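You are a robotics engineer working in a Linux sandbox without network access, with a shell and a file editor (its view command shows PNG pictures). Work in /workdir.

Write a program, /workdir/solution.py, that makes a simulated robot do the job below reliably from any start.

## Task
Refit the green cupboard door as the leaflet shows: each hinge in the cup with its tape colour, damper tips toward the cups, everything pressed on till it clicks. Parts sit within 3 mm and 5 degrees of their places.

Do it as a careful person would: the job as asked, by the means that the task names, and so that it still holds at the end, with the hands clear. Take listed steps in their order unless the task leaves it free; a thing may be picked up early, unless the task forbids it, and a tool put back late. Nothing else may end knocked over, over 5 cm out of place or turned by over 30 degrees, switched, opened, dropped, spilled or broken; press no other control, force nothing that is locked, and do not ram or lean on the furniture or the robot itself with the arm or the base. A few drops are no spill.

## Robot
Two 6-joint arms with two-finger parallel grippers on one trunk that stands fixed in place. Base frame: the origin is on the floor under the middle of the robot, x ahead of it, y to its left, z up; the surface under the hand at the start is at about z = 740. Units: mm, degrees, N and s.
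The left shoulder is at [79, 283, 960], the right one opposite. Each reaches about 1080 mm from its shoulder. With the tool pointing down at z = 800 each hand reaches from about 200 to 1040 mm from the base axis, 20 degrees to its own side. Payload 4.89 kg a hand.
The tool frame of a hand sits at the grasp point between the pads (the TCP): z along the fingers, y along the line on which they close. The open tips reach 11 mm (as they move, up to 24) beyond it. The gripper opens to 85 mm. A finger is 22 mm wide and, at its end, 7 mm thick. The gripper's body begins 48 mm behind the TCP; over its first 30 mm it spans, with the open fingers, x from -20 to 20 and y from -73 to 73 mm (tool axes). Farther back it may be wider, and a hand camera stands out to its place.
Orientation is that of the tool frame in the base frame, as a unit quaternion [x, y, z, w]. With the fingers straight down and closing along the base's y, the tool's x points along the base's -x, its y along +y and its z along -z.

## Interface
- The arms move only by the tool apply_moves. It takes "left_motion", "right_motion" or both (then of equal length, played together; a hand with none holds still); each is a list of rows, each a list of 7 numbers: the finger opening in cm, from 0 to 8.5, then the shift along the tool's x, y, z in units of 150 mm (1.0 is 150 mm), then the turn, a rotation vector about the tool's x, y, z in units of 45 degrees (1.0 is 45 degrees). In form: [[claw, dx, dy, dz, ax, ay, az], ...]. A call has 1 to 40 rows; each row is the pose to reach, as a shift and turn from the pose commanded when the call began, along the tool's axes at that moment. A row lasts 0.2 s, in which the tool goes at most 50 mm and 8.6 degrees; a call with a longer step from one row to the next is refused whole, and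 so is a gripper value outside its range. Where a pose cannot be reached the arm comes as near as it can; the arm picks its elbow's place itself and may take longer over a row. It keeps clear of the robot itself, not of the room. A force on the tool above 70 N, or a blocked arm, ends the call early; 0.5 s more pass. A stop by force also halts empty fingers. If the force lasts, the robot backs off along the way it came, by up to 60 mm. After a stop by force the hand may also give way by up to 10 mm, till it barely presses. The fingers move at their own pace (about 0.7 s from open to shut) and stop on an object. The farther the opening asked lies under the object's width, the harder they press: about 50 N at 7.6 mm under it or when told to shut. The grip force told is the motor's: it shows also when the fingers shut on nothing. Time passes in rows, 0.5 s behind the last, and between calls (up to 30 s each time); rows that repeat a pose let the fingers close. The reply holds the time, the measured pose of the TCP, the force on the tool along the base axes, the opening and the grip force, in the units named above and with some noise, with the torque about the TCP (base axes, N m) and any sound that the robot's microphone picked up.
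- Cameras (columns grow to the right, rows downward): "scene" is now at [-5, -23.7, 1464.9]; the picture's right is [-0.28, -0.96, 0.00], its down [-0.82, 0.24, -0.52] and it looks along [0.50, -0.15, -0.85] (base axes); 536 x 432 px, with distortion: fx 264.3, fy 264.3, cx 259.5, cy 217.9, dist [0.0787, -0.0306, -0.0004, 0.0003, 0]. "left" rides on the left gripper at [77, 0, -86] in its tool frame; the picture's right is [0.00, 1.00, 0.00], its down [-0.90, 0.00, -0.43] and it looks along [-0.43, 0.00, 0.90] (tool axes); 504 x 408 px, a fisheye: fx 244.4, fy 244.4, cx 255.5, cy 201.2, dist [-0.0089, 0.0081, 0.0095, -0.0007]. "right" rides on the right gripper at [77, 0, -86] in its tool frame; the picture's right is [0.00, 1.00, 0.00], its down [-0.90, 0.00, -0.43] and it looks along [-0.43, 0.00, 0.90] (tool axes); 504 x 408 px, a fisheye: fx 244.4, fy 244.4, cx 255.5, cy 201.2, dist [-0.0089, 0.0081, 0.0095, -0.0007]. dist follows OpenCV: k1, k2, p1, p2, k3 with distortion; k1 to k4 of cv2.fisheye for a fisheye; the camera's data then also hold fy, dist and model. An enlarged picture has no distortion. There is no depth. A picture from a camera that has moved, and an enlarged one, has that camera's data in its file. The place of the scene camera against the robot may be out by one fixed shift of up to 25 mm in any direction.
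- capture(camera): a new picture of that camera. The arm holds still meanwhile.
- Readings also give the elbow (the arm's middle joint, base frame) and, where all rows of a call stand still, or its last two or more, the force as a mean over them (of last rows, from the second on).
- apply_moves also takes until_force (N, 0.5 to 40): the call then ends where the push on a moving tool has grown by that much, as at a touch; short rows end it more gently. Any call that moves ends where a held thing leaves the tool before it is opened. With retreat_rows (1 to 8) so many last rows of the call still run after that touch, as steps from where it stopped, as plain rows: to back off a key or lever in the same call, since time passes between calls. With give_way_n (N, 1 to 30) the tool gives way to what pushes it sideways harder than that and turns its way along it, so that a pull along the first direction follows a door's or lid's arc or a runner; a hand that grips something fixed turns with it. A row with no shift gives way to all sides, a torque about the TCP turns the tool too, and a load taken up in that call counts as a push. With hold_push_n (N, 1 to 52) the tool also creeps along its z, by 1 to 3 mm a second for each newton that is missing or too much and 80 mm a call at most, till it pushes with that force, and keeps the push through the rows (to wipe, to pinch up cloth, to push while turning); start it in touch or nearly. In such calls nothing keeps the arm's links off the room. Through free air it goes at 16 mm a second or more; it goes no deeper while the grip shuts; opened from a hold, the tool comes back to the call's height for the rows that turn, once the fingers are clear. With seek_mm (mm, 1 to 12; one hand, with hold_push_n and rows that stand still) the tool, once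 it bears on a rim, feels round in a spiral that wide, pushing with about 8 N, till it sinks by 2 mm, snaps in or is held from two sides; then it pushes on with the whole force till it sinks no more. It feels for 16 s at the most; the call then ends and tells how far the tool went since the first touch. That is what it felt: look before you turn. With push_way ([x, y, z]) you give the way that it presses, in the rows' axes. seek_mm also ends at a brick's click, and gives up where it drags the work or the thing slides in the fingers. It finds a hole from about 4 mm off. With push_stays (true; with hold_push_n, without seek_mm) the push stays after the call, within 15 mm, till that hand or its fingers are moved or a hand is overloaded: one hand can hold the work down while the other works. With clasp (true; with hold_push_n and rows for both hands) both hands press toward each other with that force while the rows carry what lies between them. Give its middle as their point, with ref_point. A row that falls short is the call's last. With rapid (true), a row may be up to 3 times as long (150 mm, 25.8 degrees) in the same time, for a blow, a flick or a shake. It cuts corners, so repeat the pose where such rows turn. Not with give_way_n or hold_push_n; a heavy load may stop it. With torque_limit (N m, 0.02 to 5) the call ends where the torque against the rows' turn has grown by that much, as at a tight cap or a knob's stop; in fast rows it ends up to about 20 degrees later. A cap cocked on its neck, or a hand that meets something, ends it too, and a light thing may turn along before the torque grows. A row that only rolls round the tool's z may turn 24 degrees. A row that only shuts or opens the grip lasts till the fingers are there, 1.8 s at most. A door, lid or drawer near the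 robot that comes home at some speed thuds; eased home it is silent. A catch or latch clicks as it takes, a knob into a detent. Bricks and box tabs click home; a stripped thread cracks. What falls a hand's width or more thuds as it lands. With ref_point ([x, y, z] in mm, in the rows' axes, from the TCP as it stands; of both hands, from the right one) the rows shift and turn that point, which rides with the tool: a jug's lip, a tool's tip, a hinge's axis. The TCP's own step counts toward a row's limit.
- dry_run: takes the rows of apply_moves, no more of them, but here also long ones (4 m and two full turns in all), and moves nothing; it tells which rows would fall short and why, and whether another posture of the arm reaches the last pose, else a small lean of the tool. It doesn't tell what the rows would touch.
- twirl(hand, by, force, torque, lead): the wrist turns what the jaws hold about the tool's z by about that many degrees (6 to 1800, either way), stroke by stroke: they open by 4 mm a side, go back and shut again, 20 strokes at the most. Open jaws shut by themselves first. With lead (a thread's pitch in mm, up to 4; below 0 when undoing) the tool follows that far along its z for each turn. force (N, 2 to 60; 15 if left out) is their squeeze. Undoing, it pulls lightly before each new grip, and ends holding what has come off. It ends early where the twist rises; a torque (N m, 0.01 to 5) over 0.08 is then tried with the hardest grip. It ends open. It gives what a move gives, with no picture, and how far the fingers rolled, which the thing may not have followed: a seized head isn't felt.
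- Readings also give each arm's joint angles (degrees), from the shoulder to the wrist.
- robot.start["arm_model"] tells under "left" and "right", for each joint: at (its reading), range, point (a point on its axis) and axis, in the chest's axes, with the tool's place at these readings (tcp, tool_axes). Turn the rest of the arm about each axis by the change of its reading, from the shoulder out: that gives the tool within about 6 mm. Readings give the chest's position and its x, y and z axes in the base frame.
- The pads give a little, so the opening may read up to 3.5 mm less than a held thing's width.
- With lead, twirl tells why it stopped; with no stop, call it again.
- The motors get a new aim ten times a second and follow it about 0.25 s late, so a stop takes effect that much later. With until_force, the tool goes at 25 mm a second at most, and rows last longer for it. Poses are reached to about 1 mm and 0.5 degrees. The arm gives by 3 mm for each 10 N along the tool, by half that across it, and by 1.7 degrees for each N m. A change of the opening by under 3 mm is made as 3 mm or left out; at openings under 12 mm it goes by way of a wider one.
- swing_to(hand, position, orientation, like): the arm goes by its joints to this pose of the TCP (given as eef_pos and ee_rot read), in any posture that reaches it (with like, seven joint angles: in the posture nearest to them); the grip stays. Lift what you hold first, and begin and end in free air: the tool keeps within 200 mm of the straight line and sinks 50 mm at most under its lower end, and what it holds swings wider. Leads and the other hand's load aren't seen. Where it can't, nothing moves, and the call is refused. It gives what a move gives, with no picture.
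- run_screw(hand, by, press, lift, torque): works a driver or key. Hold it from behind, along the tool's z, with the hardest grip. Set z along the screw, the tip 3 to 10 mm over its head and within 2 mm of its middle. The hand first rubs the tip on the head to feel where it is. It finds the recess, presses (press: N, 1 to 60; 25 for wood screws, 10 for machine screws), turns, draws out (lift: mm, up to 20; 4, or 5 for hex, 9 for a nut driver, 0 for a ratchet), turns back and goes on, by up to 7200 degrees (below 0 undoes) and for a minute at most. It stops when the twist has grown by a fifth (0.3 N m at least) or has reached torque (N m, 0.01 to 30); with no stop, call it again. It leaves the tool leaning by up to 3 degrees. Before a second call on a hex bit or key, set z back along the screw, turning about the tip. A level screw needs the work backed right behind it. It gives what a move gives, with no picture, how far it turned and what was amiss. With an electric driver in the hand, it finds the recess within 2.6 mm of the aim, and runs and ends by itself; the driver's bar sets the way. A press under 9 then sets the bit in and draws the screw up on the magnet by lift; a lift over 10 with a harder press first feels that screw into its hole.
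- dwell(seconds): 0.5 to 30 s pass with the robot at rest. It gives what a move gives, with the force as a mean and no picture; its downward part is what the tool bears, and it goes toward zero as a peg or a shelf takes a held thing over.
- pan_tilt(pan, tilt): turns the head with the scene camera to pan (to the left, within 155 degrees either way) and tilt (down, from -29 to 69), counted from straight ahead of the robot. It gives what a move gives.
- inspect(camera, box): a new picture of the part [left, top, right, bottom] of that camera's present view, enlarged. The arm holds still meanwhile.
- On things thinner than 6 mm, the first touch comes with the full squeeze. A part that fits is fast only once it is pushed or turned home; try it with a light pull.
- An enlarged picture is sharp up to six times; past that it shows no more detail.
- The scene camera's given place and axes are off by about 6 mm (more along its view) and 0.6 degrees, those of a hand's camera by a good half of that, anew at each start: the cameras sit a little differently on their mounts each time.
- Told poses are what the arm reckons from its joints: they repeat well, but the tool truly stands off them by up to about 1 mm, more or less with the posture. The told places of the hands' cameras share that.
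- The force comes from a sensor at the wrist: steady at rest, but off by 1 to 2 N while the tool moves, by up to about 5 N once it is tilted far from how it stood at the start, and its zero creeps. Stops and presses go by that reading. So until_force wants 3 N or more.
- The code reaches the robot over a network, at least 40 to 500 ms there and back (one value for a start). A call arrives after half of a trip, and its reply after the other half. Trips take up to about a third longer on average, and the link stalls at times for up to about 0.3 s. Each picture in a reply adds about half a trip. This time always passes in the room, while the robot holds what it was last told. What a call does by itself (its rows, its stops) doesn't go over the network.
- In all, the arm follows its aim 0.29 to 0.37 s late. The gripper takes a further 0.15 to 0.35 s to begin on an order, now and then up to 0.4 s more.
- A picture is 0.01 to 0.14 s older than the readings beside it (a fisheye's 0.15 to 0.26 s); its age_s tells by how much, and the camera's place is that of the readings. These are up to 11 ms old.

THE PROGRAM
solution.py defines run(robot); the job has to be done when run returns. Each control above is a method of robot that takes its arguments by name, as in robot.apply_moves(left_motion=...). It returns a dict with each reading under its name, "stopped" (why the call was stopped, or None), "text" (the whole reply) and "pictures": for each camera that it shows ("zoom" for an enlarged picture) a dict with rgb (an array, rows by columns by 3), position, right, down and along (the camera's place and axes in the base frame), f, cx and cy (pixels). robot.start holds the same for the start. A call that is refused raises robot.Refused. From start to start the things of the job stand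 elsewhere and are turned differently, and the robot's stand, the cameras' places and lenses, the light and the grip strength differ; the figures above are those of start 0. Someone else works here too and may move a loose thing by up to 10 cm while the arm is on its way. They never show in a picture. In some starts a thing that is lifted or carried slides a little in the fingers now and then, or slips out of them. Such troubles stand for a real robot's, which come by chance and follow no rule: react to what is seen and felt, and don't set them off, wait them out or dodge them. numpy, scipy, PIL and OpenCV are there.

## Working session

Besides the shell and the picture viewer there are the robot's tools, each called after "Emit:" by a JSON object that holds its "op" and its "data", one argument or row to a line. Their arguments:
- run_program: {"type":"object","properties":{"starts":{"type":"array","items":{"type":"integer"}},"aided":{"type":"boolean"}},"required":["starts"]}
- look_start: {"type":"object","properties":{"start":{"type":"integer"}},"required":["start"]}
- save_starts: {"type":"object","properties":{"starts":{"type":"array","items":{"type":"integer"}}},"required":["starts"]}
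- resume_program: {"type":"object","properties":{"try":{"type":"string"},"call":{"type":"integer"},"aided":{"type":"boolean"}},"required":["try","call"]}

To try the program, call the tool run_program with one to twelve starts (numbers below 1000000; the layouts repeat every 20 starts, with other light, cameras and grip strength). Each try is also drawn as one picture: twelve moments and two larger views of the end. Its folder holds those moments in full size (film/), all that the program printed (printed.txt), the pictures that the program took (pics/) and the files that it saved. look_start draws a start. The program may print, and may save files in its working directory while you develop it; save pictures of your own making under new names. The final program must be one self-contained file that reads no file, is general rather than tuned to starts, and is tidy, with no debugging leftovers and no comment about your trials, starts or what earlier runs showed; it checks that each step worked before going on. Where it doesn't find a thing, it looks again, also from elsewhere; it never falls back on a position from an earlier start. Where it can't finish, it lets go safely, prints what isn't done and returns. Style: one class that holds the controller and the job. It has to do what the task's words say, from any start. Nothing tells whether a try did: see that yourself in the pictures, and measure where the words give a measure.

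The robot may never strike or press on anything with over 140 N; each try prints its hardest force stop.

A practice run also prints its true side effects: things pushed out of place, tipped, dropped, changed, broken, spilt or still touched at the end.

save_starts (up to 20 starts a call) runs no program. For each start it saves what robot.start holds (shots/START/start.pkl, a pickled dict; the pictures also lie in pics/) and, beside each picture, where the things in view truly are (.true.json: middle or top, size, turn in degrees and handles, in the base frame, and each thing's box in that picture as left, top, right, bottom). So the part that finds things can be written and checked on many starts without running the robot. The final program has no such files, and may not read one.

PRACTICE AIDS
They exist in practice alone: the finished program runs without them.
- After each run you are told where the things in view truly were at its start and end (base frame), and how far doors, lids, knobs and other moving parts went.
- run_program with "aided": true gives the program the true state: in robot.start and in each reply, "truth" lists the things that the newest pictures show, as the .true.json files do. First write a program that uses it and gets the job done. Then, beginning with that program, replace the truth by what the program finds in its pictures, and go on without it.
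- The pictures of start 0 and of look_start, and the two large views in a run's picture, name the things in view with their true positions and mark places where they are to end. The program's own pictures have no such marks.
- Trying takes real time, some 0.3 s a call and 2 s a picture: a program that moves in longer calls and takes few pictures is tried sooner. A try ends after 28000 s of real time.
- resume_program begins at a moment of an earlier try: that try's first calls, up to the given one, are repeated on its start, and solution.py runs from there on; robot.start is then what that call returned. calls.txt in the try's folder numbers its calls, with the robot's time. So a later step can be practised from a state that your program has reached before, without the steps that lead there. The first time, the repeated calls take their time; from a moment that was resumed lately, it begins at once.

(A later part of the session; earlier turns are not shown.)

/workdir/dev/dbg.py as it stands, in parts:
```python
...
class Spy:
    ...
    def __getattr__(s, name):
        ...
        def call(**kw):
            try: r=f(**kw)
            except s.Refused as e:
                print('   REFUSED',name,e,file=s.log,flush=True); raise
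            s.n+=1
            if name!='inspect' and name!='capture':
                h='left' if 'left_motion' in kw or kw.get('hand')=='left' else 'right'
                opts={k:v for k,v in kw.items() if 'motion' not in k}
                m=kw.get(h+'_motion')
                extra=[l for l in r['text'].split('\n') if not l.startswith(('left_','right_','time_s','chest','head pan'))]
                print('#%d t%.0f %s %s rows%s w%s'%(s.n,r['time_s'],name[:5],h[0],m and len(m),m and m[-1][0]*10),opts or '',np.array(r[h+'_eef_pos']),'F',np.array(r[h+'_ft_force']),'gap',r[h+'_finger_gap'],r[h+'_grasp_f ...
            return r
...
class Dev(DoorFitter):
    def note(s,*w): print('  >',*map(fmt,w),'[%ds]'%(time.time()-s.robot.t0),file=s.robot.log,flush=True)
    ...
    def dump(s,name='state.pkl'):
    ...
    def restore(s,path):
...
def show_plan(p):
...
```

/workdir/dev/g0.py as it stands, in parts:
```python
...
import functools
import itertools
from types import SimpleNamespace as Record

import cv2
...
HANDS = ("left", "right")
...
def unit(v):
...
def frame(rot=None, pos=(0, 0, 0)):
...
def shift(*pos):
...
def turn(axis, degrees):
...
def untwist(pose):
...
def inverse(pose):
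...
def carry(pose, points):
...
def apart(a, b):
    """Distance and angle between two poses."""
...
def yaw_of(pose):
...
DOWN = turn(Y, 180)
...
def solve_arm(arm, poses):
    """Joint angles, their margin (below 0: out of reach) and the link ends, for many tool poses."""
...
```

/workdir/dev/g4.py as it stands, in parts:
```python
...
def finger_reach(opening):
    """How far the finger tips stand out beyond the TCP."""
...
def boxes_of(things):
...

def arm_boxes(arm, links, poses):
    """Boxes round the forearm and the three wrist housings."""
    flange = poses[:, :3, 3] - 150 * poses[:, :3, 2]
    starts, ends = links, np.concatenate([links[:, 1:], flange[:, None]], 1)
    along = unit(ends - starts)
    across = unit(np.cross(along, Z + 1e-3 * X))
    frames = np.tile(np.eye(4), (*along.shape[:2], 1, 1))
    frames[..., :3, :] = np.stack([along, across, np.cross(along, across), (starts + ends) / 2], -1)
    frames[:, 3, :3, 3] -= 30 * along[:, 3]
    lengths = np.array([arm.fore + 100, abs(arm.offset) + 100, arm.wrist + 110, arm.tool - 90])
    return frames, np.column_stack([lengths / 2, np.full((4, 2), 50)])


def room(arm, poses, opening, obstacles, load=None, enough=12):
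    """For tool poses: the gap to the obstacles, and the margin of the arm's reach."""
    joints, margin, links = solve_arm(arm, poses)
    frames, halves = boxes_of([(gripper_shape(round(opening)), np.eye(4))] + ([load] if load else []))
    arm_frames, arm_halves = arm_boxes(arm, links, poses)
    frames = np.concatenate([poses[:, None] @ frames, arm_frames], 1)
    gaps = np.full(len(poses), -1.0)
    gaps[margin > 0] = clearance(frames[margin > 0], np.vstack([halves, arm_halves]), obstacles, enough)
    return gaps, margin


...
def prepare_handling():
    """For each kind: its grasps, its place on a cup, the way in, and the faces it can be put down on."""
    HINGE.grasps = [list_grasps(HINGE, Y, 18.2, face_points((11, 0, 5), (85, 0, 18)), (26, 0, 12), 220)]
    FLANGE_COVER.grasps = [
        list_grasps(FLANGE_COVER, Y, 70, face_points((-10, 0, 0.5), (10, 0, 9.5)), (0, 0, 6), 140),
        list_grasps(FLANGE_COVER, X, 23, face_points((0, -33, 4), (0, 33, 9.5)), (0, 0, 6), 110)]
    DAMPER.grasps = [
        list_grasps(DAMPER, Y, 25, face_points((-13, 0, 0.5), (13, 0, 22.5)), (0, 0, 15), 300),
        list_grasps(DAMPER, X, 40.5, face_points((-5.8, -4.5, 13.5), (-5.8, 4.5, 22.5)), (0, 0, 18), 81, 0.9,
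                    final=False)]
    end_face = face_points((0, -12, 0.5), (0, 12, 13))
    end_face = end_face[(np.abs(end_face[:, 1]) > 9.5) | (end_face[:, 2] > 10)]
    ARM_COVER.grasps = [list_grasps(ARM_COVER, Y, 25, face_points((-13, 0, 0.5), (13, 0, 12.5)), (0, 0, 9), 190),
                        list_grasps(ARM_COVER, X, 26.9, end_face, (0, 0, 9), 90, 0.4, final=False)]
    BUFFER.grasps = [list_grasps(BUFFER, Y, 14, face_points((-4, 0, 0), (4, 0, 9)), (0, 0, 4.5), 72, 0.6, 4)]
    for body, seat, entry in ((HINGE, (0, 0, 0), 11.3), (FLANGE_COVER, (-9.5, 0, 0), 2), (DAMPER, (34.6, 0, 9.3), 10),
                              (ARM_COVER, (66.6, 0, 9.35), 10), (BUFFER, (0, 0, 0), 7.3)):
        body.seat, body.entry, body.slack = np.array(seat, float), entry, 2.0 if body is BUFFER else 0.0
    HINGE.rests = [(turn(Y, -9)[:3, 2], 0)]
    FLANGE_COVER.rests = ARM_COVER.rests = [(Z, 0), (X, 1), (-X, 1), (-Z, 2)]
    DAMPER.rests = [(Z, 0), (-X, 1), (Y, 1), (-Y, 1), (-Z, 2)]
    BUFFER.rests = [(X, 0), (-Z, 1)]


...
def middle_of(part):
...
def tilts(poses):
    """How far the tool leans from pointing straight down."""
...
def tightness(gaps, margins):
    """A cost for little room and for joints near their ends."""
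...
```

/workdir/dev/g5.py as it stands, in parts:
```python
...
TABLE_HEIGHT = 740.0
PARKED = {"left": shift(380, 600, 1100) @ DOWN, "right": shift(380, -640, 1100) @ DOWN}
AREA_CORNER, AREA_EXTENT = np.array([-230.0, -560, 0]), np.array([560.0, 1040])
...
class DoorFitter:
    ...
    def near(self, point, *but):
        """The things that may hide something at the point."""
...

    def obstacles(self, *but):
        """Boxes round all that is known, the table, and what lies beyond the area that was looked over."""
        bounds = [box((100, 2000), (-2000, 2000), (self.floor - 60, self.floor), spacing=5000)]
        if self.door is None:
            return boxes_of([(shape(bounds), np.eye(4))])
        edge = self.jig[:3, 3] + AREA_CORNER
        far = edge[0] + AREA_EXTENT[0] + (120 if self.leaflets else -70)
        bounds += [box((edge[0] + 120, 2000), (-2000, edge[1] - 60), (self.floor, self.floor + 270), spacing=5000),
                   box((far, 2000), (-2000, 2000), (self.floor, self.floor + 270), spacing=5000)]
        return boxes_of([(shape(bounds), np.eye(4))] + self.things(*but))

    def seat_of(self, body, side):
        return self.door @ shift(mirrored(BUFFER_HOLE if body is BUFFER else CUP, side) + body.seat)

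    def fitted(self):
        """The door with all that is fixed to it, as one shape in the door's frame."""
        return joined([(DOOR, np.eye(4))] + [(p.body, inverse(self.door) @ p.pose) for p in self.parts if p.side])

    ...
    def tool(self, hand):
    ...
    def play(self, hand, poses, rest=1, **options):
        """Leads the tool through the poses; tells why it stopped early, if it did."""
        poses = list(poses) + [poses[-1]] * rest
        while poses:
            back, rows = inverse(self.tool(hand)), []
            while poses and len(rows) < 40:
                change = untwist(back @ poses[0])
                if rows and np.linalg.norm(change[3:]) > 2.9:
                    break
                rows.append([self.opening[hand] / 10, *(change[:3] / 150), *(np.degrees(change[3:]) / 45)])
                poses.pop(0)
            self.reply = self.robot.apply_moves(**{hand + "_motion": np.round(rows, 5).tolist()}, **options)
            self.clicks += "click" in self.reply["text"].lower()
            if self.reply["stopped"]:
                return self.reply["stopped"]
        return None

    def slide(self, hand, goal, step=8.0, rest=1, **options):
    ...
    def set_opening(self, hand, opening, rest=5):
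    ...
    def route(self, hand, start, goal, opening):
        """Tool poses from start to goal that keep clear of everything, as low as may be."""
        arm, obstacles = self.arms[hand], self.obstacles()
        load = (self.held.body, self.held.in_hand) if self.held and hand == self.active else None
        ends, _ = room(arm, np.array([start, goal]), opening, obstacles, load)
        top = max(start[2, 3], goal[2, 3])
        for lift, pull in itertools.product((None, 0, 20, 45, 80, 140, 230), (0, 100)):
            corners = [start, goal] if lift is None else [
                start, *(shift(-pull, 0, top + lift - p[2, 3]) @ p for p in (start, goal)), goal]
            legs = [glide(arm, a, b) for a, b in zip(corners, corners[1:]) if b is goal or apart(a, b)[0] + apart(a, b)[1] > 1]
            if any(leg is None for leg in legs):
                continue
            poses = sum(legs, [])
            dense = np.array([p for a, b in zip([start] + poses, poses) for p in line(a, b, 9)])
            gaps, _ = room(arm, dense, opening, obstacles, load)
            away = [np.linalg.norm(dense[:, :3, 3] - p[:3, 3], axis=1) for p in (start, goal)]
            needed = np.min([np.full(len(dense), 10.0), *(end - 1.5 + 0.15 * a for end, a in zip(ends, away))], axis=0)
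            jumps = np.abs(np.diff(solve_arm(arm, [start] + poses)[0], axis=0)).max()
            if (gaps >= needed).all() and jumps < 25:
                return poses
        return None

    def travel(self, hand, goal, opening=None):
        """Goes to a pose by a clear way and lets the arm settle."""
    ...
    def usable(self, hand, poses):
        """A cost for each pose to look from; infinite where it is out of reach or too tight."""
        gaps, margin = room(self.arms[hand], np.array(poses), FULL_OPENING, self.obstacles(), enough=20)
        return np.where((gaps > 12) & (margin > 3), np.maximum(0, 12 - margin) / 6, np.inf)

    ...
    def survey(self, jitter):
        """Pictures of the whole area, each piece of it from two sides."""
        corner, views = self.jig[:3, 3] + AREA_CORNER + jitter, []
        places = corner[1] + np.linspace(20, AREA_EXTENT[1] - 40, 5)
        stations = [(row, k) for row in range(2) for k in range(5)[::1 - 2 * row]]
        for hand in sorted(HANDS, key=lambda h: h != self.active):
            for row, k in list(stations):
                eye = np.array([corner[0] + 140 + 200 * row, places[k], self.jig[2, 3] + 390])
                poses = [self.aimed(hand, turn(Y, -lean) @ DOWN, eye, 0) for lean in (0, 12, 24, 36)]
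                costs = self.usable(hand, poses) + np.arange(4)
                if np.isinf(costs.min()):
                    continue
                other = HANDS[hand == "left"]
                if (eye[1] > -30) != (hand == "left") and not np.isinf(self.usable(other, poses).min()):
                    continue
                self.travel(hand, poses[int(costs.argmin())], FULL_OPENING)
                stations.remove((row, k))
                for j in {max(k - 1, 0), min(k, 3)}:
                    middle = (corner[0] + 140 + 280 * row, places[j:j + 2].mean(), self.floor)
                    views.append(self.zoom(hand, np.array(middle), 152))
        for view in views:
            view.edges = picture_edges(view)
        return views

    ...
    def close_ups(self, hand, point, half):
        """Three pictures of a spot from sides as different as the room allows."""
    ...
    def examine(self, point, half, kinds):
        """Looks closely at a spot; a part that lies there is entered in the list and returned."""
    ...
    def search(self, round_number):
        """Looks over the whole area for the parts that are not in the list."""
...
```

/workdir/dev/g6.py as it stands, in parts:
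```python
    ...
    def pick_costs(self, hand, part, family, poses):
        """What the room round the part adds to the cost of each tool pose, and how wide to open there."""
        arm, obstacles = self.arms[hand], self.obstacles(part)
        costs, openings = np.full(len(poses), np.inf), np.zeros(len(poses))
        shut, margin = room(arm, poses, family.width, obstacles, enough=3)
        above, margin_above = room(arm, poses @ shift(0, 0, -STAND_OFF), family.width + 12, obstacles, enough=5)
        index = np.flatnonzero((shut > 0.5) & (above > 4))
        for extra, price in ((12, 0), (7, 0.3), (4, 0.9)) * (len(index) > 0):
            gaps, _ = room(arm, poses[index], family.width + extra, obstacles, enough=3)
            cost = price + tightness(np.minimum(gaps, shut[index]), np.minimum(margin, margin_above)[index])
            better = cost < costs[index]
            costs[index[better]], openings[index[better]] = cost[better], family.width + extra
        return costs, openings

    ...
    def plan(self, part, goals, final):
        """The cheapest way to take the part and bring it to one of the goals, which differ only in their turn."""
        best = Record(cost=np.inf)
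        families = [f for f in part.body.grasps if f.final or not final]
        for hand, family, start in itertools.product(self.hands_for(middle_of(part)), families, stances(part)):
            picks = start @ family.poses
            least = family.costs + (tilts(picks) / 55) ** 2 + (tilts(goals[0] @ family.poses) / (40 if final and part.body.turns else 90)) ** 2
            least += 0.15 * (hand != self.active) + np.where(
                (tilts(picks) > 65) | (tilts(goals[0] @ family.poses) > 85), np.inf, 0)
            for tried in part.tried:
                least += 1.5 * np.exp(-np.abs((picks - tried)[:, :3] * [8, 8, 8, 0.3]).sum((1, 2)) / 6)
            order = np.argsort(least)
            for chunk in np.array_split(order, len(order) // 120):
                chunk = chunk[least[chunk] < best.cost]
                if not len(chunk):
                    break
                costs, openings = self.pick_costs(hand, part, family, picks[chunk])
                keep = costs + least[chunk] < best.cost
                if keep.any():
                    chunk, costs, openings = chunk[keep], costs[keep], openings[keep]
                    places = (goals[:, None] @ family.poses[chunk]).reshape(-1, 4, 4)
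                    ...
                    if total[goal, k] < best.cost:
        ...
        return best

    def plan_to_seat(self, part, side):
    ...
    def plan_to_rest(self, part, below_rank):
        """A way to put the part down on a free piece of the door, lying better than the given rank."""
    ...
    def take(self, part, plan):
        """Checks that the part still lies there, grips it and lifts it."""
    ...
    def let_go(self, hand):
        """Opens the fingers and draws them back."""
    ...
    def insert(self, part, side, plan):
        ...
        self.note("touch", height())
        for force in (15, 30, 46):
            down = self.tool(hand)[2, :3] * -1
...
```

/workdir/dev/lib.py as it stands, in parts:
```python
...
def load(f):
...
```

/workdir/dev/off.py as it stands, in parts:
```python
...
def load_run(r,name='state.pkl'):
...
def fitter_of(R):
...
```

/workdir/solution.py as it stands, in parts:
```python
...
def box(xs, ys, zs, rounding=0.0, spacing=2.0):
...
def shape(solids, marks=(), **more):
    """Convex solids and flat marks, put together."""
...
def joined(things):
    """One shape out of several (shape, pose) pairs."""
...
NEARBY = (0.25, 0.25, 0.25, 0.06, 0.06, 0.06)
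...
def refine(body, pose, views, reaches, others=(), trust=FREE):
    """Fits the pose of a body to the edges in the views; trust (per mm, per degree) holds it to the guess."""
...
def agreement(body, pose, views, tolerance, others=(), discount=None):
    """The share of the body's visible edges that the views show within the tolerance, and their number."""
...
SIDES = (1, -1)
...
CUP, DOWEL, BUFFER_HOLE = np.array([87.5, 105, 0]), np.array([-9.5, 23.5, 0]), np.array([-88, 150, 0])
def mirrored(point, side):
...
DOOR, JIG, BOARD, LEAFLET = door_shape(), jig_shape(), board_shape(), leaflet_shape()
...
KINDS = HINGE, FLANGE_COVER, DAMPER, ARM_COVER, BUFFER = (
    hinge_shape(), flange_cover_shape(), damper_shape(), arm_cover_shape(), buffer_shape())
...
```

Emit:
{"op": "resume_program", "data": {
  "try": "010_start20",
  "call": 136,
  "aided": true
}}

```text
start 20: the program ran to its end; ended at 464 s after 26 calls; force stops 0; side effects: none; picture: runs/011_start20/film.png
truly, at the start (base frame, mm): blue taped hinge middle [561.0, 136.0, 766.0], turned -86.0 degrees; yellow taped hinge middle [291.0, -402.0, 754.0], turned -3.0 degrees; flange cover middle [472.0, 246.0, 745.0], turned 135.0 degrees; flange cover middle [540.0, -490.0, 751.0], turned -143.0 degrees; hinge damper middle [312.0, 212.0, 756.0], turned -137.0 degrees; hinge damper middle [320.0, -555.0, 752.0], turned -171.0 degrees; arm cover middle [405.0, 159.0, 757.0], turned 137.0 degrees; arm cover middle [380.0, -359.0, 751.0], turned 115.0 degrees; door buffer middle [273.0, -169.0, 747.0], turned 25.0 degrees; door buffer middle [618.0, -220.0, 747.0], turned -24.0 degrees; leaflet middle [778.0, -215.0, 873.0], turned -90.0 degrees; green cupboard door middle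 [425.0, -130.0, 761.0], turned -90.0 degrees; fittings board middle [444.0, 149.0, 752.0], turned -88.0 degrees; fittings board middle [455.0, -415.0, 752.0], turned -90.0 degrees
truly, at the end (base frame, mm): blue taped hinge middle [558.0, -26.0, 776.0], turned -90.0 degrees; yellow taped hinge middle [291.0, -402.0, 754.0], turned -3.0 degrees; flange cover middle [472.0, 246.0, 745.0], turned 135.0 degrees; flange cover middle [540.0, -490.0, 751.0], turned -143.0 degrees; hinge damper middle [312.0, 212.0, 756.0], turned -137.0 degrees; hinge damper middle [320.0, -555.0, 752.0], turned -171.0 degrees; arm cover middle [405.0, 159.0, 757.0], turned 137.0 degrees; arm cover middle [380.0, -359.0, 751.0], turned 115.0 degrees; door buffer middle [273.0, -169.0, 747.0], turned 25.0 degrees; door buffer middle [618.0, -220.0, 747.0], turned -24.0 degrees; green cupboard door middle [426.0, -130.0, 761.0], turned -90.0 degrees; fittings board middle [455.0, -415.0, 752.0], turned -90.0 degrees; knurled piston nut middle [490.0, -830.0, 875.0], turned -90.0 degrees; brass gland middle [490.0, -830.0, 855.0], turned -90.0 degrees; blue packing ring middle [490.0, -830.0, 843.0], turned -90.0 degrees; leather packing ring middle [490.0, -830.0, 832.0], turned -90.0 degrees
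['stopped', 'text', 'time_s', 'left_eef_pos', 'left_ee_rot', 'left_ft_force', 'left_wrist_torque', 'left_finger_gap', 'left_grasp_force', 'left_joint angles', 'left_elbow', 'right_eef_pos', 'right_ee_rot', 'right_ft_force', 'right_wrist_torque', 'right_finger_gap', 'right_grasp_force', 'right_joint angles', 'right_elbow', 'chest position', 'chest axes', 'head pan, tilt', '4.59 times; it has an f, cx and cy of its own', 'truth', 'pictures', 'arm_model'] ['zoom']
ide,pl)
    ~~~~~~^^^^^^
  File "solution.py", line 1431, in take
    self.travel(hand, part.pose @ plan.grasp @ shift(0, 0, -STAND_OFF), plan.opening)
    ~~~~~~~~~~~^^^^^^^^^^^^^^^^^^^^^^^^^^^^^^^^^^^^^^^^^^^^^^^^^^^^^^^^^^^^^^^^^^^^^^
  File "solution.py", line 1115, in travel
    stopped = self.play(hand, poses, rest=4)
  File "solution.py", line 1069, in play
    self.reply = self.robot.apply_moves(**{hand + "_motion": np.round(rows, 5).tolist()}, **options)
                 ~~~~~~~~~~~~~~~~~~~~~~^^^^^^^^^^^^^^^^^^^^^^^^^^^^^^^^^^^^^^^^^^^^^^^^^^^^^^^^^^^^^
  File "solution.py", line 1519, in call
    try: r=f(**kw)
           ~^^^^^^
           ~~~~~~~~~~~~^^
Refused: row 1 steps farther than a row can; nothing moved
```

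```bash
cd /workdir; cut -c1-260 runs/011_start20/log.txt; ls runs/011_start20/pics
```

```text
  > plan hinge cost 0.00 l w18 open30 tilt 0/0 tip [26.  0.  8.] [2s]
#1 t402 apply l rows17 w30.2  [543.2 134.8 833.4] F [ 0.7  0.1 -0.2] gap 30.4 0.1  left joints allow a turn about the tool's z of: [190.0, -150.0]
#2 zoom [562.09 136.79 767.03] 80
  > confirm hinge 0.75 [0.21 0.   0.17] 0.04 [11s]
#3 t405 apply l rows9 w30.2 {'until_force': 5} [542.2 134.8 800.5] F [0.4 0.1 0.2] gap 30.4 0.0  left joints allow a turn about the tool's z of: [190.0, -150.0]
#4 t407 apply l rows5 w30.2 {'until_force': 5} [542.5 135.8 795.1] F [0.1 0.2 0.3] gap 30.4 0.0  left joints allow a turn about the tool's z of: [190.0, -150.0]
#5 t410 apply l rows6 w10.2  [542.5 135.8 795.2] F [-0.1  0.4  0.4] gap 17.9 44.3  left joints allow a turn about the tool's z of: [190.0, -150.0]
#6 t412 apply l rows6 w10.2  [542.5 135.7 817.8] F [ 0.2  0.  -1. ] gap 17.9 44.3  left joints allow a turn about the tool's z of: [190.0, -150.0]
#7 t416 apply l rows11 w10.2  [539.4 -24.4 823.5] F [ 0.1  0.3 -0.4] gap 17.9 44.3  left joints allow a turn about the tool's z of: [200.0, -140.0]
#8 zoom [559.43 -24.32 795.24] 76
#9 zoom [513.38 -24.79 771.82] 85
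  > held 0.72 [ 0.3  -0.09 -1.64  0.01 -1.69 -0.03] 0.74 [ 0.19 -0.08 -1.31  0.01 -1.57 -0.  ] [36s]
  > door (0.85 159.00) [-0.35 -0.26  0.06] 0.01 [36s]
#10 t420 apply l rows5 w10.2  [539.3 -25.3 818.5] F [ 0.2  0.2 -0.6] gap 17.9 43.9  left joints allow a turn about the tool's z of: [200.0, -140.0]
#11 t421 apply l rows3 w10.2  [539.5 -24.6 818.2] F [ 0.   0.1 -0.5] gap 17.9 44.4  left joints allow a turn about the tool's z of: [200.0, -140.0]
  > over [ 0.27  0.36 12.9 ] [44s]
#12 t425 apply l rows11 w10.2 {'until_force': 6} [539.4 -25.2 806.5] F [0.  0.5 1.2] gap 17.9 44.8 stopped in row 11 (left hand): the force on the tool changed by as much as was asked; the commanded pose now lies on the row's line, as far along as the tool got
  > touch [ 0.1  -0.18  1.25] [51s]
#13 t427 apply l rows7 w10.2 {'hold_push_n': 15, 'push_way': [-0.028, 0.0021, 0.9996]} [539.4 -25.3 806. ] F [-2.9  2.6 14.1] gap 17.9 44.4  left joints allow a turn about the tool's z of: [200.0, -140.0]
  > push 15 [ 0.3  -0.22  0.59] 0 [57s]
#14 t430 apply l rows7 w10.2 {'hold_push_n': 30, 'push_way': [-0.022, 0.0, 0.9998]} [539.6 -25.5 805.7] F [-6.5  5.4 30. ] gap 17.9 44.4  left joints allow a turn about the tool's z of: [200.0, -140.0]
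  > push 30 [ 0.5  -0.43  0.29] 0 [63s]
#15 t432 apply l rows7 w10.2 {'hold_push_n': 46, 'push_way': [-0.022, 0.0021, 0.9998]} [541.  -25.5 795. ] F [-6.5  6.4 39.9] gap 17.9 43.0  left joints allow a turn about the tool's z of: [200.0, -140.0] / heard: snap
  > push 46 [  1.9   -0.43 -10.41] 0 [70s]
#16 zoom [513.03 -25.06 771.88] 50
#17 t437 apply l rows6 w26.200000000000003  [541.4 -25.7 795.1] F [0.  0.1 0. ] gap 26.4 0.1  left joints allow a turn about the tool's z of: [200.0, -140.0]
#18 t440 apply l rows11 w26.200000000000003  [540.5 -25.4 814.8] F [ 0.1  0.4 -0.4] gap 26.4 0.0  left joints allow a turn about the tool's z of: [200.0, -140.0]
#19 t444 apply l rows15 w85.0  [558.6 -24.6 923.1] F [0.2 0.4 0. ] gap 85.2 0.1  left joints allow a turn about the tool's z of: [280.0, -70.0]
#20 zoom [558.58 -25.05 776.41] 84
#21 t450 apply l rows18 w85.0  [503.8  23.2 903.7] F [ 0.2  1.3 -1.1] gap 85.2 0.1  left joints allow a turn about the tool's z of: [180.0, -160.0]
#22 zoom [558.58 -25.05 776.41] 84
#23 t456 apply l rows22 w85.0  [530.    1.1 918.3] F [-0.3  1.1 -0.2] gap 85.2 0.0  left joints allow a turn about the tool's z of: [60.0, -280.0]
#24 zoom [558.58 -25.05 776.41] 84
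  > seated 0.72 [ 0.17 -0.1  -0.11] [-0.13  0.06  0.88 -0.11  0.04 -0.4 ] [107s]
  > plan hinge cost 0.17 l w18 open30 tilt 23/0 tip [26.  0.  6.] [107s]
#25 t463 apply l rows26 w30.2  [ 351.3 -278.2  848.5] F [ 0.   1.5 -0.8] gap 30.4 0.0  left hand out of reach, approached as far as the arm can: row 24 (row 24: the arm would meet the other arm; short by 14.0 mm and 6.0 degrees) / left joints allow a turn abou
   REFUSED apply_moves row 1 steps farther than a row can; nothing moved
171_zoom.json
171_zoom.png
173_zoom.json
173_zoom.png
180_zoom.json
180_zoom.png
181_zoom.json
181_zoom.png
189_zoom.json
189_zoom.png
193_zoom.json
193_zoom.png
195_zoom.json
195_zoom.png
198_zoom.json
198_zoom.png
```

```bash
cd /workdir; python3 dev/mont.py /tmp/a.png runs/011_start20/pics/{180,181,189,193,195,198}_zoom.png -c 3; python3 dev/mont.py /tmp/b.png shots/{0,3,7,12}/pics/000_scene.png -c 2
```

```text
(no output)
```

View /tmp/a.png

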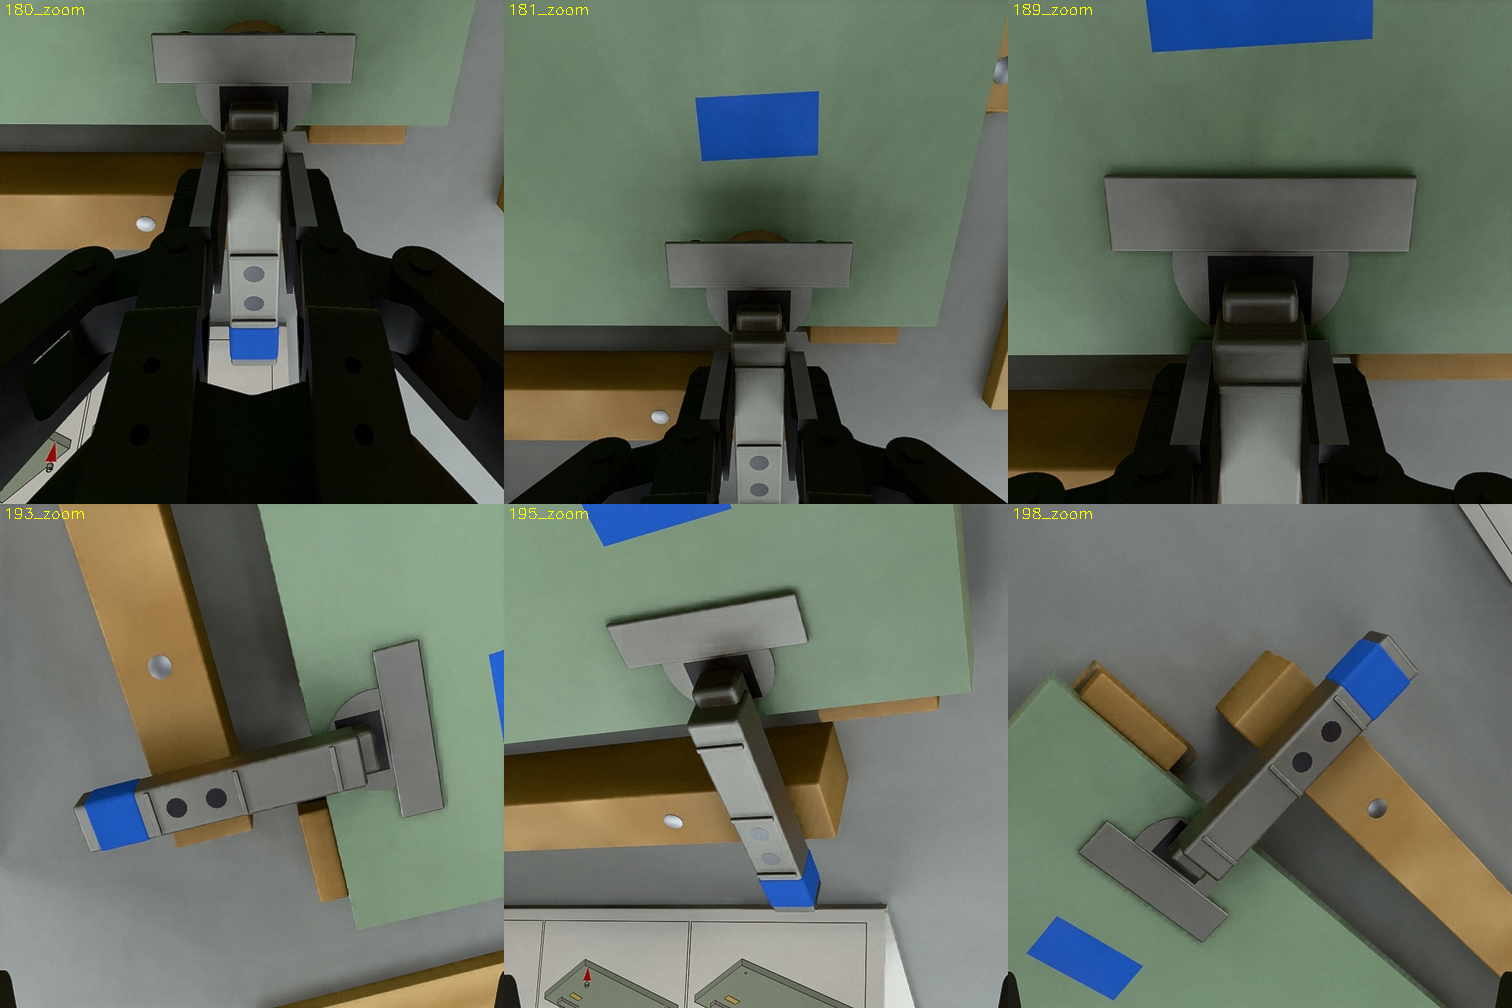

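View /workdir/runs/011_start20/film.png

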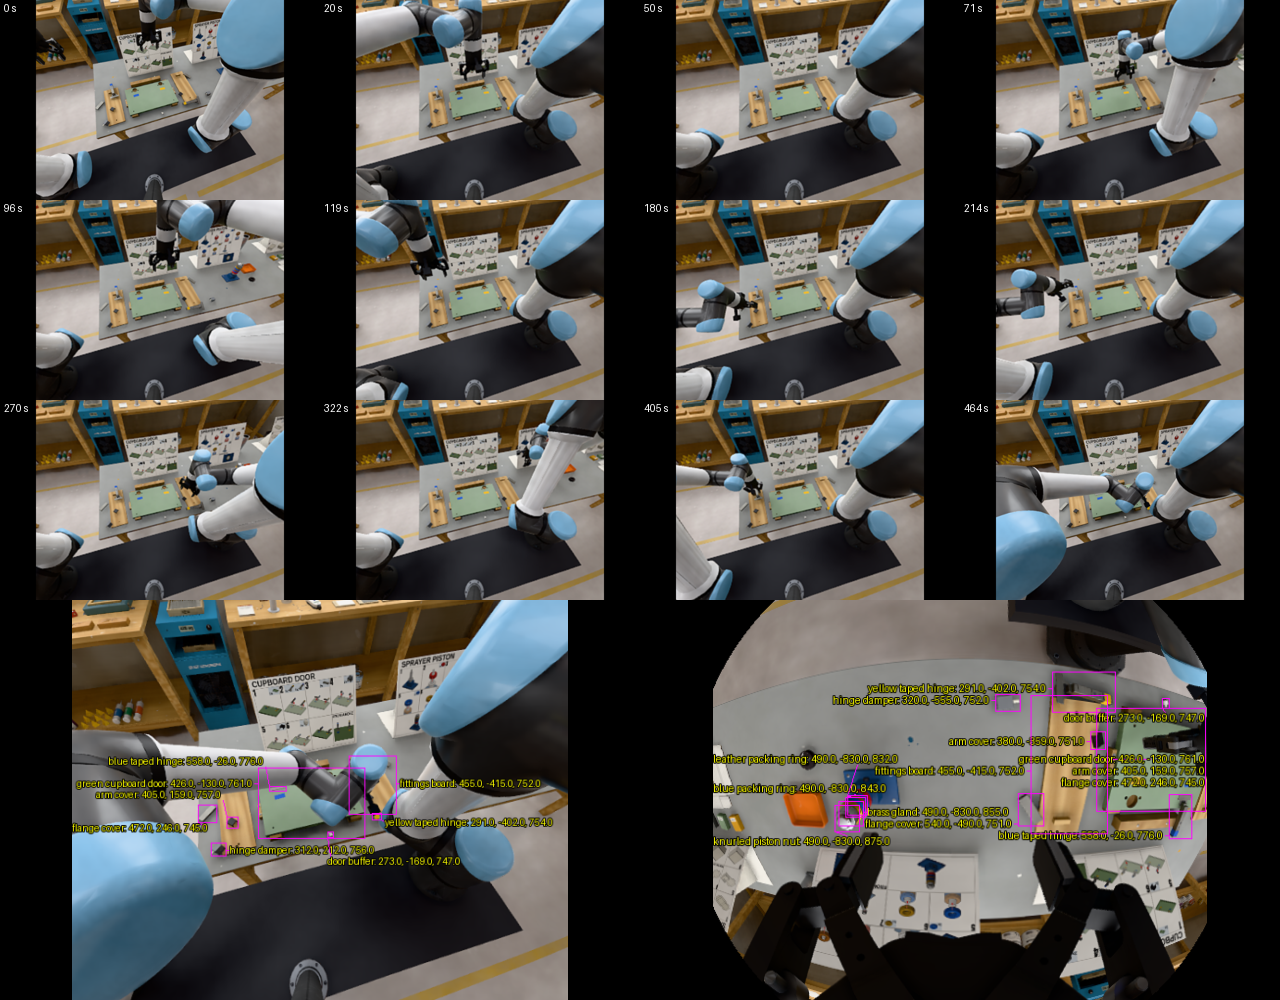

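```bash
cd /workdir; python3 - <<'EOF'
s=open('/workdir/dev/g5.py').read()
old=s[s.index('    def obstacles('):s.index('    def seat_of(')]
new='''    def obstacles(self, hand, *but):
        """Boxes round all that is known, the other arm, and what lies beyond the area that was looked over."""
        side, top = self.arms[hand].side, self.floor + 270
        bounds = [((100, 2000), (-2000, 2000), (self.floor - 60, self.floor)),
                  ((-100, 215), (-side * 150, -side * 700), (850, 1500))]
        things = []
        if self.door is not None:
            x, y, _ = self.jig[:3, 3] + AREA_CORNER
            bounds += [((x + 120, 2000), (-2000, y - 60), (self.floor, top)),
                       ((x + AREA_EXTENT[0] + (120 if self.leaflets else -70), 2000), (-2000, 2000), (self.floor, top))]
            things = self.things(*but)
        return boxes_of([(shape([box(*b, spacing=5000) for b in bounds]), np.eye(4))] + things)

'''
s=s.replace(old,new)
s=s.replace('arm, obstacles = self.arms[hand], self.obstacles()','arm, obstacles = self.arms[hand], self.obstacles(hand)').replace('FULL_OPENING, self.obstacles(), enough=20','FULL_OPENING, self.obstacles(hand), enough=20')
old=s[s.index('    def seat_of('):s.index('    def fitted(')]
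new='''    def seat_of(self, body, side):
        if body is HINGE or body is BUFFER:
            return self.door @ shift(mirrored(CUP if body is HINGE else BUFFER_HOLE, side) + body.seat)
        return next(p.pose for p in self.parts if p.body is HINGE and p.side == side) @ shift(body.seat)

'''
s=s.replace(old,new)
s=s.replace('''            self.clicks += "click" in self.reply["text"].lower()
            if self.reply["stopped"]:
                return self.reply["stopped"]
''','''            self.clicks += bool(re.search(r"heard:.*(snap|click)", self.reply["text"]))
            if self.reply["stopped"] or "out of reach" in self.reply["text"]:
                return self.reply["stopped"] or "out of reach"
''')
open('/workdir/dev/g5.py','w').write(s)
s=open('/workdir/dev/g0.py').read().replace('import itertools\n','import itertools\nimport re\n'); open('/workdir/dev/g0.py','w').write(s)
s=open('/workdir/dev/g4.py').read()
old=s[s.index('    for body, seat, entry in'):s.index('    HINGE.rests')]
new='''    for body, seat, entry, top in ((HINGE, (0, 0, 0.9), 11.3, (-9.5, 0, 1.6)), (FLANGE_COVER, (-9.5, 0, -0.9), 3, (0, 0, 10.6)),
                                   (DAMPER, (34.6, 0, 9.3), 10, (0, 0, 24.1)), (ARM_COVER, (66.6, 0, 9.35), 10, (0, 0, 13.3)),
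                                   (BUFFER, (0, 0, 0), 7.3, (0, 0, 10.9))):
        body.seat, body.entry, body.top = np.array(seat, float), entry, np.array(top)
        body.slack = 2.0 if body is BUFFER else 0.0
'''
s=s.replace(old,new); open('/workdir/dev/g4.py','w').write(s)
s=open('/workdir/dev/g6.py').read()
s=s.replace('self.obstacles(part)','self.obstacles(hand, part)')
s=s.replace('''            least += 0.15 * (hand != self.active) + np.where(
                (tilts(picks) > 65) | (tilts(goals[0] @ family.poses) > 85), np.inf, 0)
''','''            least += 0.1 * (hand != self.active) + (max(0, -self.arms[hand].side * start[1, 3]) / 400) ** 2
            least[(tilts(picks) > 65) | (tilts(goals[0] @ family.poses) > 85)] = np.inf
''')
old=s[s.index('        for force in (15, 30, 46):'):]
new='''        self.push(hand, 8 if body is BUFFER else 22)
        self.note("push", height(), self.clicks)
        self.let_go(hand)
        part.side, part.pose = side, seat
        self.measure(hand, part)
        self.press(hand, part, seat)
        self.measure(hand, part)

    def push(self, hand, force, **options):
        down = -self.tool(hand)[2, :3]
        return self.play(hand, [self.tool(hand)], 6, hold_push_n=force, push_way=down.round(4).tolist(), **options)

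    def press(self, hand, part, seat):
        """Presses a part home with the shut finger tips."""
        point = carry(seat, part.body.top)
        poses = np.array([shift(point) @ turn(Z, yaw_of(seat) + yaw) @ DOWN @ shift(0, 0, -finger_reach(0))
                          for yaw in range(0, 360, 90)])
        gaps, margin = room(self.arms[hand], shift(0, 0, 1) @ poses, 0, self.obstacles(hand), enough=3)
        costs = tightness(gaps, margin) + [apart(self.tool(hand), p)[1] / 400 for p in poses]
        pose = poses[costs.argmin()]
        self.travel(hand, shift(0, 0, 25) @ pose, self.opening[hand])
        self.set_opening(hand, 0)
        self.slide(hand, shift(0, 0, -3) @ pose, 2.5, 1, until_force=4)
        self.note("tips touch", (self.tool(hand) - pose)[:3, 3])
        for force in (15, 30, 50):
            self.push(hand, force)
            self.note("tips push", force, (self.tool(hand) - pose)[:3, 3], self.clicks)
        self.play(hand, [self.tool(hand)], 3)
        self.slide(hand, shift(0, 0, 40) @ pose, 8, 3)

    def measure(self, hand, part):
        body, seat = part.body, self.seat_of(part.body, part.side)
        views = self.close_ups(hand, carry(seat, body.centre), body.size.max() / 2 + 25)
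        others = self.near(seat[:3, 3], part)
        base = joined([(DOOR, np.eye(4))] + [(p.body, inverse(self.door) @ p.pose) for p in self.parts if p.side and p is not part])
        door = refine(base, self.door, views, (1.3, 0.8, 0.5), [(body, seat)], (0.5, 0.5, 2, 100, 100, 5))
        pose = refine(body, seat, views, (3, 2, 1.3, 0.8, 0.5), others, NEARBY)
        part.pose = self.door @ inverse(door) @ pose
        self.note("seated", agreement(body, pose, views, 0.35, others)[0], (door - self.door)[:3, 3], untwist(inverse(seat) @ part.pose) * np.repeat([1, 57.3], 3))

    def stage(self, part, plan):
        hand = plan.hand
        self.take(part, plan)
        above = lambda height: shift(0, 0, height) @ plan.goal @ inverse(part.in_hand)
        self.travel(hand, above(14))
        self.slide(hand, above(-3), 1.5, 1, until_force=3.5)
        self.let_go(hand)
        self.parts.remove(part)
        return self.examine(middle_of(part), part.body.size.max() / 2 + 25, [part.body])
'''
s=s.replace(old,new)
open('/workdir/dev/g6.py','w').write(s)
s=open('/workdir/dev/dbg.py').read()
s=s.replace("if not l.startswith(('left_','right_','time_s','chest','head pan'))]","if not l.startswith(('left_','right_','time_s','chest','head pan','left joints allow','right joints allow'))]")
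s=s.replace("m and m[-1][0]*10)","m and round(m[-1][0]*10))").replace("if 'motion' not in k}","if 'motion' not in k and k!='push_way'}").replace("' / '.join(extra)[:400]","' / '.join(extra)[:200]").replace("r['stopped'] or ''","(r['stopped'] or '').replace('the force on the tool changed by as much as was asked; the commanded pose now lies on the row\\'s line, as far along as the tool got','TOUCH')")
s+='''def resumed(robot,run,name='state.pkl'):
    import json
    old=pickle.load(open('/workdir/shots/0/start.pkl','rb'))
    class R:
        Refused=robot.Refused
        def __getattr__(s,n): return getattr(robot,n)
    r=R(); r.start={**old,**robot.start,'pictures':old['pictures']}
    e=Dev(Spy(r)); e.restore(f'/workdir/runs/{run}/{name}')
    first=sorted(__import__('glob').glob('/workdir/runs/*_'+run.split('_')[1]+'/pics/000_left.json'))[0]
    e.lenses={h:{**json.load(open(first.replace('left',h))),'rgb':old['pictures'][h]['rgb']} for h in HANDS}
    return e
'''
open('/workdir/dev/dbg.py','w').write(s)
EOF
cat > dev/e6.py <<'EOF'
def run(robot):
    e=resumed(robot,'010_start20')
    try:
        p=[p for p in e.parts if p.body is BUFFER][1]; pl=e.plan_to_rest(p,3); e.note('plan',show_plan(pl)); e.stage(p,pl)
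        for b in KINDS:
            for side,p in zip(SIDES,sorted([p for p in e.parts if p.body is b],key=lambda p:-p.pose[1,3])):
                pl=e.plan_to_seat(p,side); e.note('plan',b.name,show_plan(pl))
                if pl.cost>3:
                    pl=e.plan_to_rest(p,3); e.note('plan',show_plan(pl)); p=e.stage(p,pl)
                    pl=e.plan_to_seat(p,side); e.note('plan',b.name,show_plan(pl))
                e.take(p,pl); e.insert(p,side,pl); e.dump(f'state{e.robot.n}.pkl')
    except Exception: print(traceback.format_exc()[-600:])
    e.dump()
EOF
dev/o <<'EOF'
R=load_run('010_start20'); e=fitter_of(R); print([(h,e.arms[h].side) for h in HANDS])
for b in KINDS:
    for side,p in zip(SIDES,sorted([p for p in e.parts if p.body is b],key=lambda p:-p.pose[1,3])):
        pl=e.plan_to_seat(p,side); print(b.name,show_plan(pl)); p.side=side; p.pose=e.seat_of(b,side)
EOF
cat dev/g[0-6].py dev/dbg.py dev/e6.py > solution.py
```

```text
[('left', np.float64(1.0)), ('right', np.float64(-1.0))]
hinge cost 0.00 l w18 open30 tilt 0/0 tip [26.  0.  8.]
hinge cost 2.67 r w18 open30 tilt 52/40 tip [23.8  0.   9.4]
flange cover cost 0.81 l w70 open82 tilt 0/0 tip [10.   0.   1.5]
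flange cover cost 0.25 r w70 open82 tilt 9/0 tip [0.  0.  3.5]
damper cost 0.21 l w25 open37 tilt 25/0 tip [-0.   0.   8.5]
damper cost 0.19 r w25 open37 tilt 0/0 tip [0.  0.  8.5]
arm cover cost 0.01 l w25 open37 tilt 0/0 tip [0.  0.  4.5]
arm cover none
buffer none
buffer none
```

```bash
cd /workdir; python3 - <<'EOF'
s=open('/workdir/dev/g4.py').read()
old=s[s.index('def arm_boxes('):s.index('def room(')]
new='''def arm_boxes(arm, poses, links):
    """Boxes round the upper arm, the forearm and the three wrist housings."""
    elbow, wrist_start, wrist, centre = links.transpose(1, 0, 2)
    aside = 135 * unit(wrist - wrist_start) * np.sign(arm.offset) * arm.side
    starts = np.stack([arm.base + aside, elbow, wrist_start, wrist, centre], 1)
    ends = np.stack([elbow + aside, wrist_start, wrist, centre, poses[:, :3, 3] - 150 * poses[:, :3, 2]], 1)
    along = unit(ends - starts)
    across = unit(np.cross(along, Z + 1e-3 * X))
    frames = np.tile(np.eye(4), (*along.shape[:2], 1, 1))
    frames[..., :3, :] = np.stack([along, across, np.cross(along, across), (starts + ends) / 2], -1)
    frames[:, 4, :3, 3] -= 30 * along[:, 4]
    lengths = np.array([arm.upper + 140, arm.fore + 100, abs(arm.offset) + 100, arm.wrist + 110, arm.tool - 90])
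    return frames, np.column_stack([lengths / 2, [70, 50, 50, 50, 50], [70, 50, 50, 50, 50]])


'''
s=s.replace(old,new)
s=s.replace('''    arm_frames, arm_halves = arm_boxes(arm, links, poses)
    frames = np.concatenate([poses[:, None] @ frames, arm_frames], 1)
''','''    arm_frames, arm_halves = arm_boxes(arm, poses, links)
    frames = np.concatenate([poses[:, None] @ frames, arm_frames[:, 1:]], 1)
''').replace('np.vstack([halves, arm_halves]), obstacles','np.vstack([halves, arm_halves[1:]]), obstacles')
open('/workdir/dev/g4.py','w').write(s)
s=open('/workdir/dev/g5.py').read()
old=s[s.index('    def obstacles('):s.index('    def seat_of(')]
new='''    def obstacles(self, hand, *but):
        """Boxes round all that is known, the parked arm, and what lies beyond the area that was looked over."""
        top, things = self.floor + 270, []
        bounds = [((150, 2000), (-2000, 2000), (self.floor - 60, self.floor))]
        bounds += [((x - 75, x + 75), (y - 75, y + 75), (0, z + 80)) for x, y, z in (a.base for a in self.arms.values())]
        if self.door is not None:
            x, y, _ = self.jig[:3, 3] + AREA_CORNER
            bounds += [((x + 120, 2000), (-2000, y - 60), (self.floor, top)),
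                       ((x + AREA_EXTENT[0] + (120 if self.leaflets else -70), 2000), (-2000, 2000), (self.floor, top))]
            things = self.things(*but)
        frames, halves = boxes_of([(shape([box(*b, spacing=5000) for b in bounds]), np.eye(4))] + things)
        arm, parked = self.arms[OTHER[hand]], PARKED[OTHER[hand]][None]
        arm_frames, arm_halves = arm_boxes(arm, parked, solve_arm(arm, parked)[2])
        return np.concatenate([frames, arm_frames[0]]), np.concatenate([halves, arm_halves + 15])

'''
s=s.replace(old,new)
s=s.replace('PARKED = {"left": shift(380, 600, 1100) @ DOWN, "right": shift(380, -640, 1100) @ DOWN}','OTHER = dict(zip(HANDS, HANDS[::-1]))\nPARKED = {hand: shift(60, 800 * side, 1130) @ turn(Z, 60 * side) @ DOWN for hand, side in zip(HANDS, SIDES)}')
s=s.replace('''                other = HANDS[hand == "left"]
''','').replace('self.usable(other, poses)','self.usable(OTHER[hand], poses)')
open('/workdir/dev/g5.py','w').write(s)
EOF
dev/o <<'EOF'
R=load_run('010_start20'); e=fitter_of(R); print(e.arms['left'],e.arms['right'].offset)
st=pickle.load(open('/workdir/shots/0/start.pkl','rb'))
for h in HANDS:
    T=frame(Rotation.from_quat(st[h+'_ee_rot']).as_matrix(),st[h+'_eef_pos'])[None]; j,m,l=solve_arm(e.arms[h],T); f,hh=arm_boxes(e.arms[h],T,l)
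    print(h,st[h+'_elbow'],f[0,0,:3,3]+212*f[0,0,:3,0],solve_arm(e.arms[h],PARKED[h])[:2])
for b in KINDS:
    for side,p in zip(SIDES,sorted([p for p in e.parts if p.body is b],key=lambda p:-p.pose[1,3])):
        pl=e.plan_to_seat(p,side); print(b.name,show_plan(pl),'|',show_plan(e.plan_to_rest(p,3))); p.side=side; p.pose=e.seat_of(b,side)
EOF
```

```text
namespace(base=array([ 60.1, 419.8, 960. ]), side=np.float64(1.0), offset=np.float64(-133.94871999999998), upper=np.float64(424.96622187556954), fore=np.float64(392.0064351338719), wrist=np.float64(99.99483999999995), tool=np.float64(242.03862), range=array([[-170.,  170.],
       [ -95.,  112.],
       [   2.,  164.],
       [ -66.,  273.],
       [-170.,  170.],
       [-175.,  175.]])) 133.99912
left [88.9, 417.3, 1383.8] [  69.89  557.41 1383.53] (array([[-110.64,  -18.67,  107.29,   88.62,   90.  ,  -50.64]]), array([56.71]))
right [90.1, -405.9, 1383.9] [ 123.46 -543.75 1383.24] (array([[-110.67,  -18.74,  107.34,   88.6 ,   90.  ,  -50.67]]), array([56.66]))
hinge cost 0.00 l w18 open30 tilt 0/0 tip [26.  0.  8.] | cost 0.01 l w18 open30 tilt 0/9 tip [26.  0.  8.]
hinge cost 1.58 l w18 open30 tilt 28/10 tip [24.6  0.   4. ] | cost 1.56 l w18 open30 tilt 28/19 tip [24.6  0.   4. ]
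flange cover cost 0.81 l w70 open82 tilt 0/0 tip [10.   0.   1.5] | cost 0.03 l w23 open35 tilt 0/0 tip [-0. -0.  3.]
flange cover cost 0.25 r w70 open82 tilt 9/0 tip [0.  0.  3.5] | cost 0.25 r w70 open82 tilt 9/0 tip [0.  0.  3.5]
damper cost 0.21 l w25 open37 tilt 25/0 tip [-0.   0.   8.5] | cost 0.06 l w40 open52 tilt 5/20 tip [-5.8  1.5 13.9]
damper cost 0.20 r w25 open37 tilt 10/10 tip [-1.8  0.   4.6] | cost 0.15 r w25 open37 tilt 10/10 tip [-1.8  0.   4.6]
arm cover cost 0.01 l w25 open37 tilt 0/0 tip [0.  0.  4.5] | cost 0.01 l w25 open37 tilt 0/0 tip [0.  0.  4.5]
arm cover none | cost 0.70 r w27 open39 tilt 5/20 tip [ 0.  -2.6  7.3]
buffer cost 1.76 l w14 open26 tilt 10/80 tip [-2.4  0.  10.2] | cost 0.11 r w14 open26 tilt 2/2 tip [-3.9  0.   4.6]
buffer none | none
```

```bash
cd /workdir; sed -i 's/aside = 135 \* unit(wrist - wrist_start) \* np.sign(arm.offset) \* arm.side/aside = wrist - wrist_start/' dev/g4.py
sed -i 's/shift(60, 800 \* side, 1130) @ turn(Z, 60 \* side) @ DOWN/shift(380, 640 * side, 1100) @ DOWN/' dev/g5.py
dev/o <<'EOF'
R=load_run('010_start20'); e=fitter_of(R)
st=pickle.load(open('/workdir/shots/0/start.pkl','rb'))
for h in HANDS:
    T=frame(Rotation.from_quat(st[h+'_ee_rot']).as_matrix(),st[h+'_eef_pos'])[None]; j,m,l=solve_arm(e.arms[h],T); f,hh=arm_boxes(e.arms[h],T,l)
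    print(h,st[h+'_elbow'],f[0,0,:3,3]+212*f[0,0,:3,0],solve_arm(e.arms[h],PARKED[h])[:2])
for b in KINDS:
    for side,p in zip(SIDES,sorted([p for p in e.parts if p.body is b],key=lambda p:-p.pose[1,3])):
        pl=e.plan_to_seat(p,side); print(b.name,show_plan(pl),'|',show_plan(e.plan_to_rest(p,3))); p.side=side; p.pose=e.seat_of(b,side)
EOF
sed -i 's/if pl.cost>3:/if pl.cost>2:/' dev/e6.py; cat dev/g[0-6].py dev/dbg.py dev/e6.py > solution.py
```

```text
left [88.9, 417.3, 1383.8] [ 106.46  290.96 1383.53] (array([[-54.72, -17.35, 110.8 ,  93.45,  90.  , -54.72]]), array([53.2]))
right [90.1, -405.9, 1383.9] [  60.06 -282.33 1383.24] (array([[-54.69, -17.39, 110.83,  93.44,  90.  , -54.69]]), array([53.17]))
hinge cost 0.00 l w18 open30 tilt 0/0 tip [26.  0.  8.] | cost 0.01 l w18 open30 tilt 0/9 tip [26.  0.  8.]
hinge cost 3.86 r w18 open30 tilt 52/40 tip [47.4  0.  14.2] | cost 1.65 r w18 open30 tilt 54/51 tip [27.9  0.  10.9]
flange cover cost 0.81 l w70 open82 tilt 0/0 tip [10.   0.   1.5] | cost 0.03 l w23 open35 tilt 0/0 tip [-0. -0.  3.]
flange cover cost 0.25 r w70 open82 tilt 9/0 tip [0.  0.  3.5] | cost 0.25 r w70 open82 tilt 9/0 tip [0.  0.  3.5]
damper cost 0.21 l w25 open37 tilt 25/0 tip [-0.   0.   8.5] | cost 0.06 l w40 open52 tilt 5/20 tip [-5.8  1.5 13.9]
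damper cost 0.20 r w25 open37 tilt 10/10 tip [-1.8  0.   4.6] | cost 0.15 r w25 open37 tilt 10/10 tip [-1.8  0.   4.6]
arm cover cost 0.01 l w25 open37 tilt 0/0 tip [0.  0.  4.5] | cost 0.01 l w25 open37 tilt 0/0 tip [0.  0.  4.5]
arm cover none | cost 0.70 r w27 open39 tilt 5/20 tip [ 0.  -2.6  7.3]
buffer none | cost 0.11 r w14 open26 tilt 2/2 tip [-3.9  0.   4.6]
buffer none | none
```

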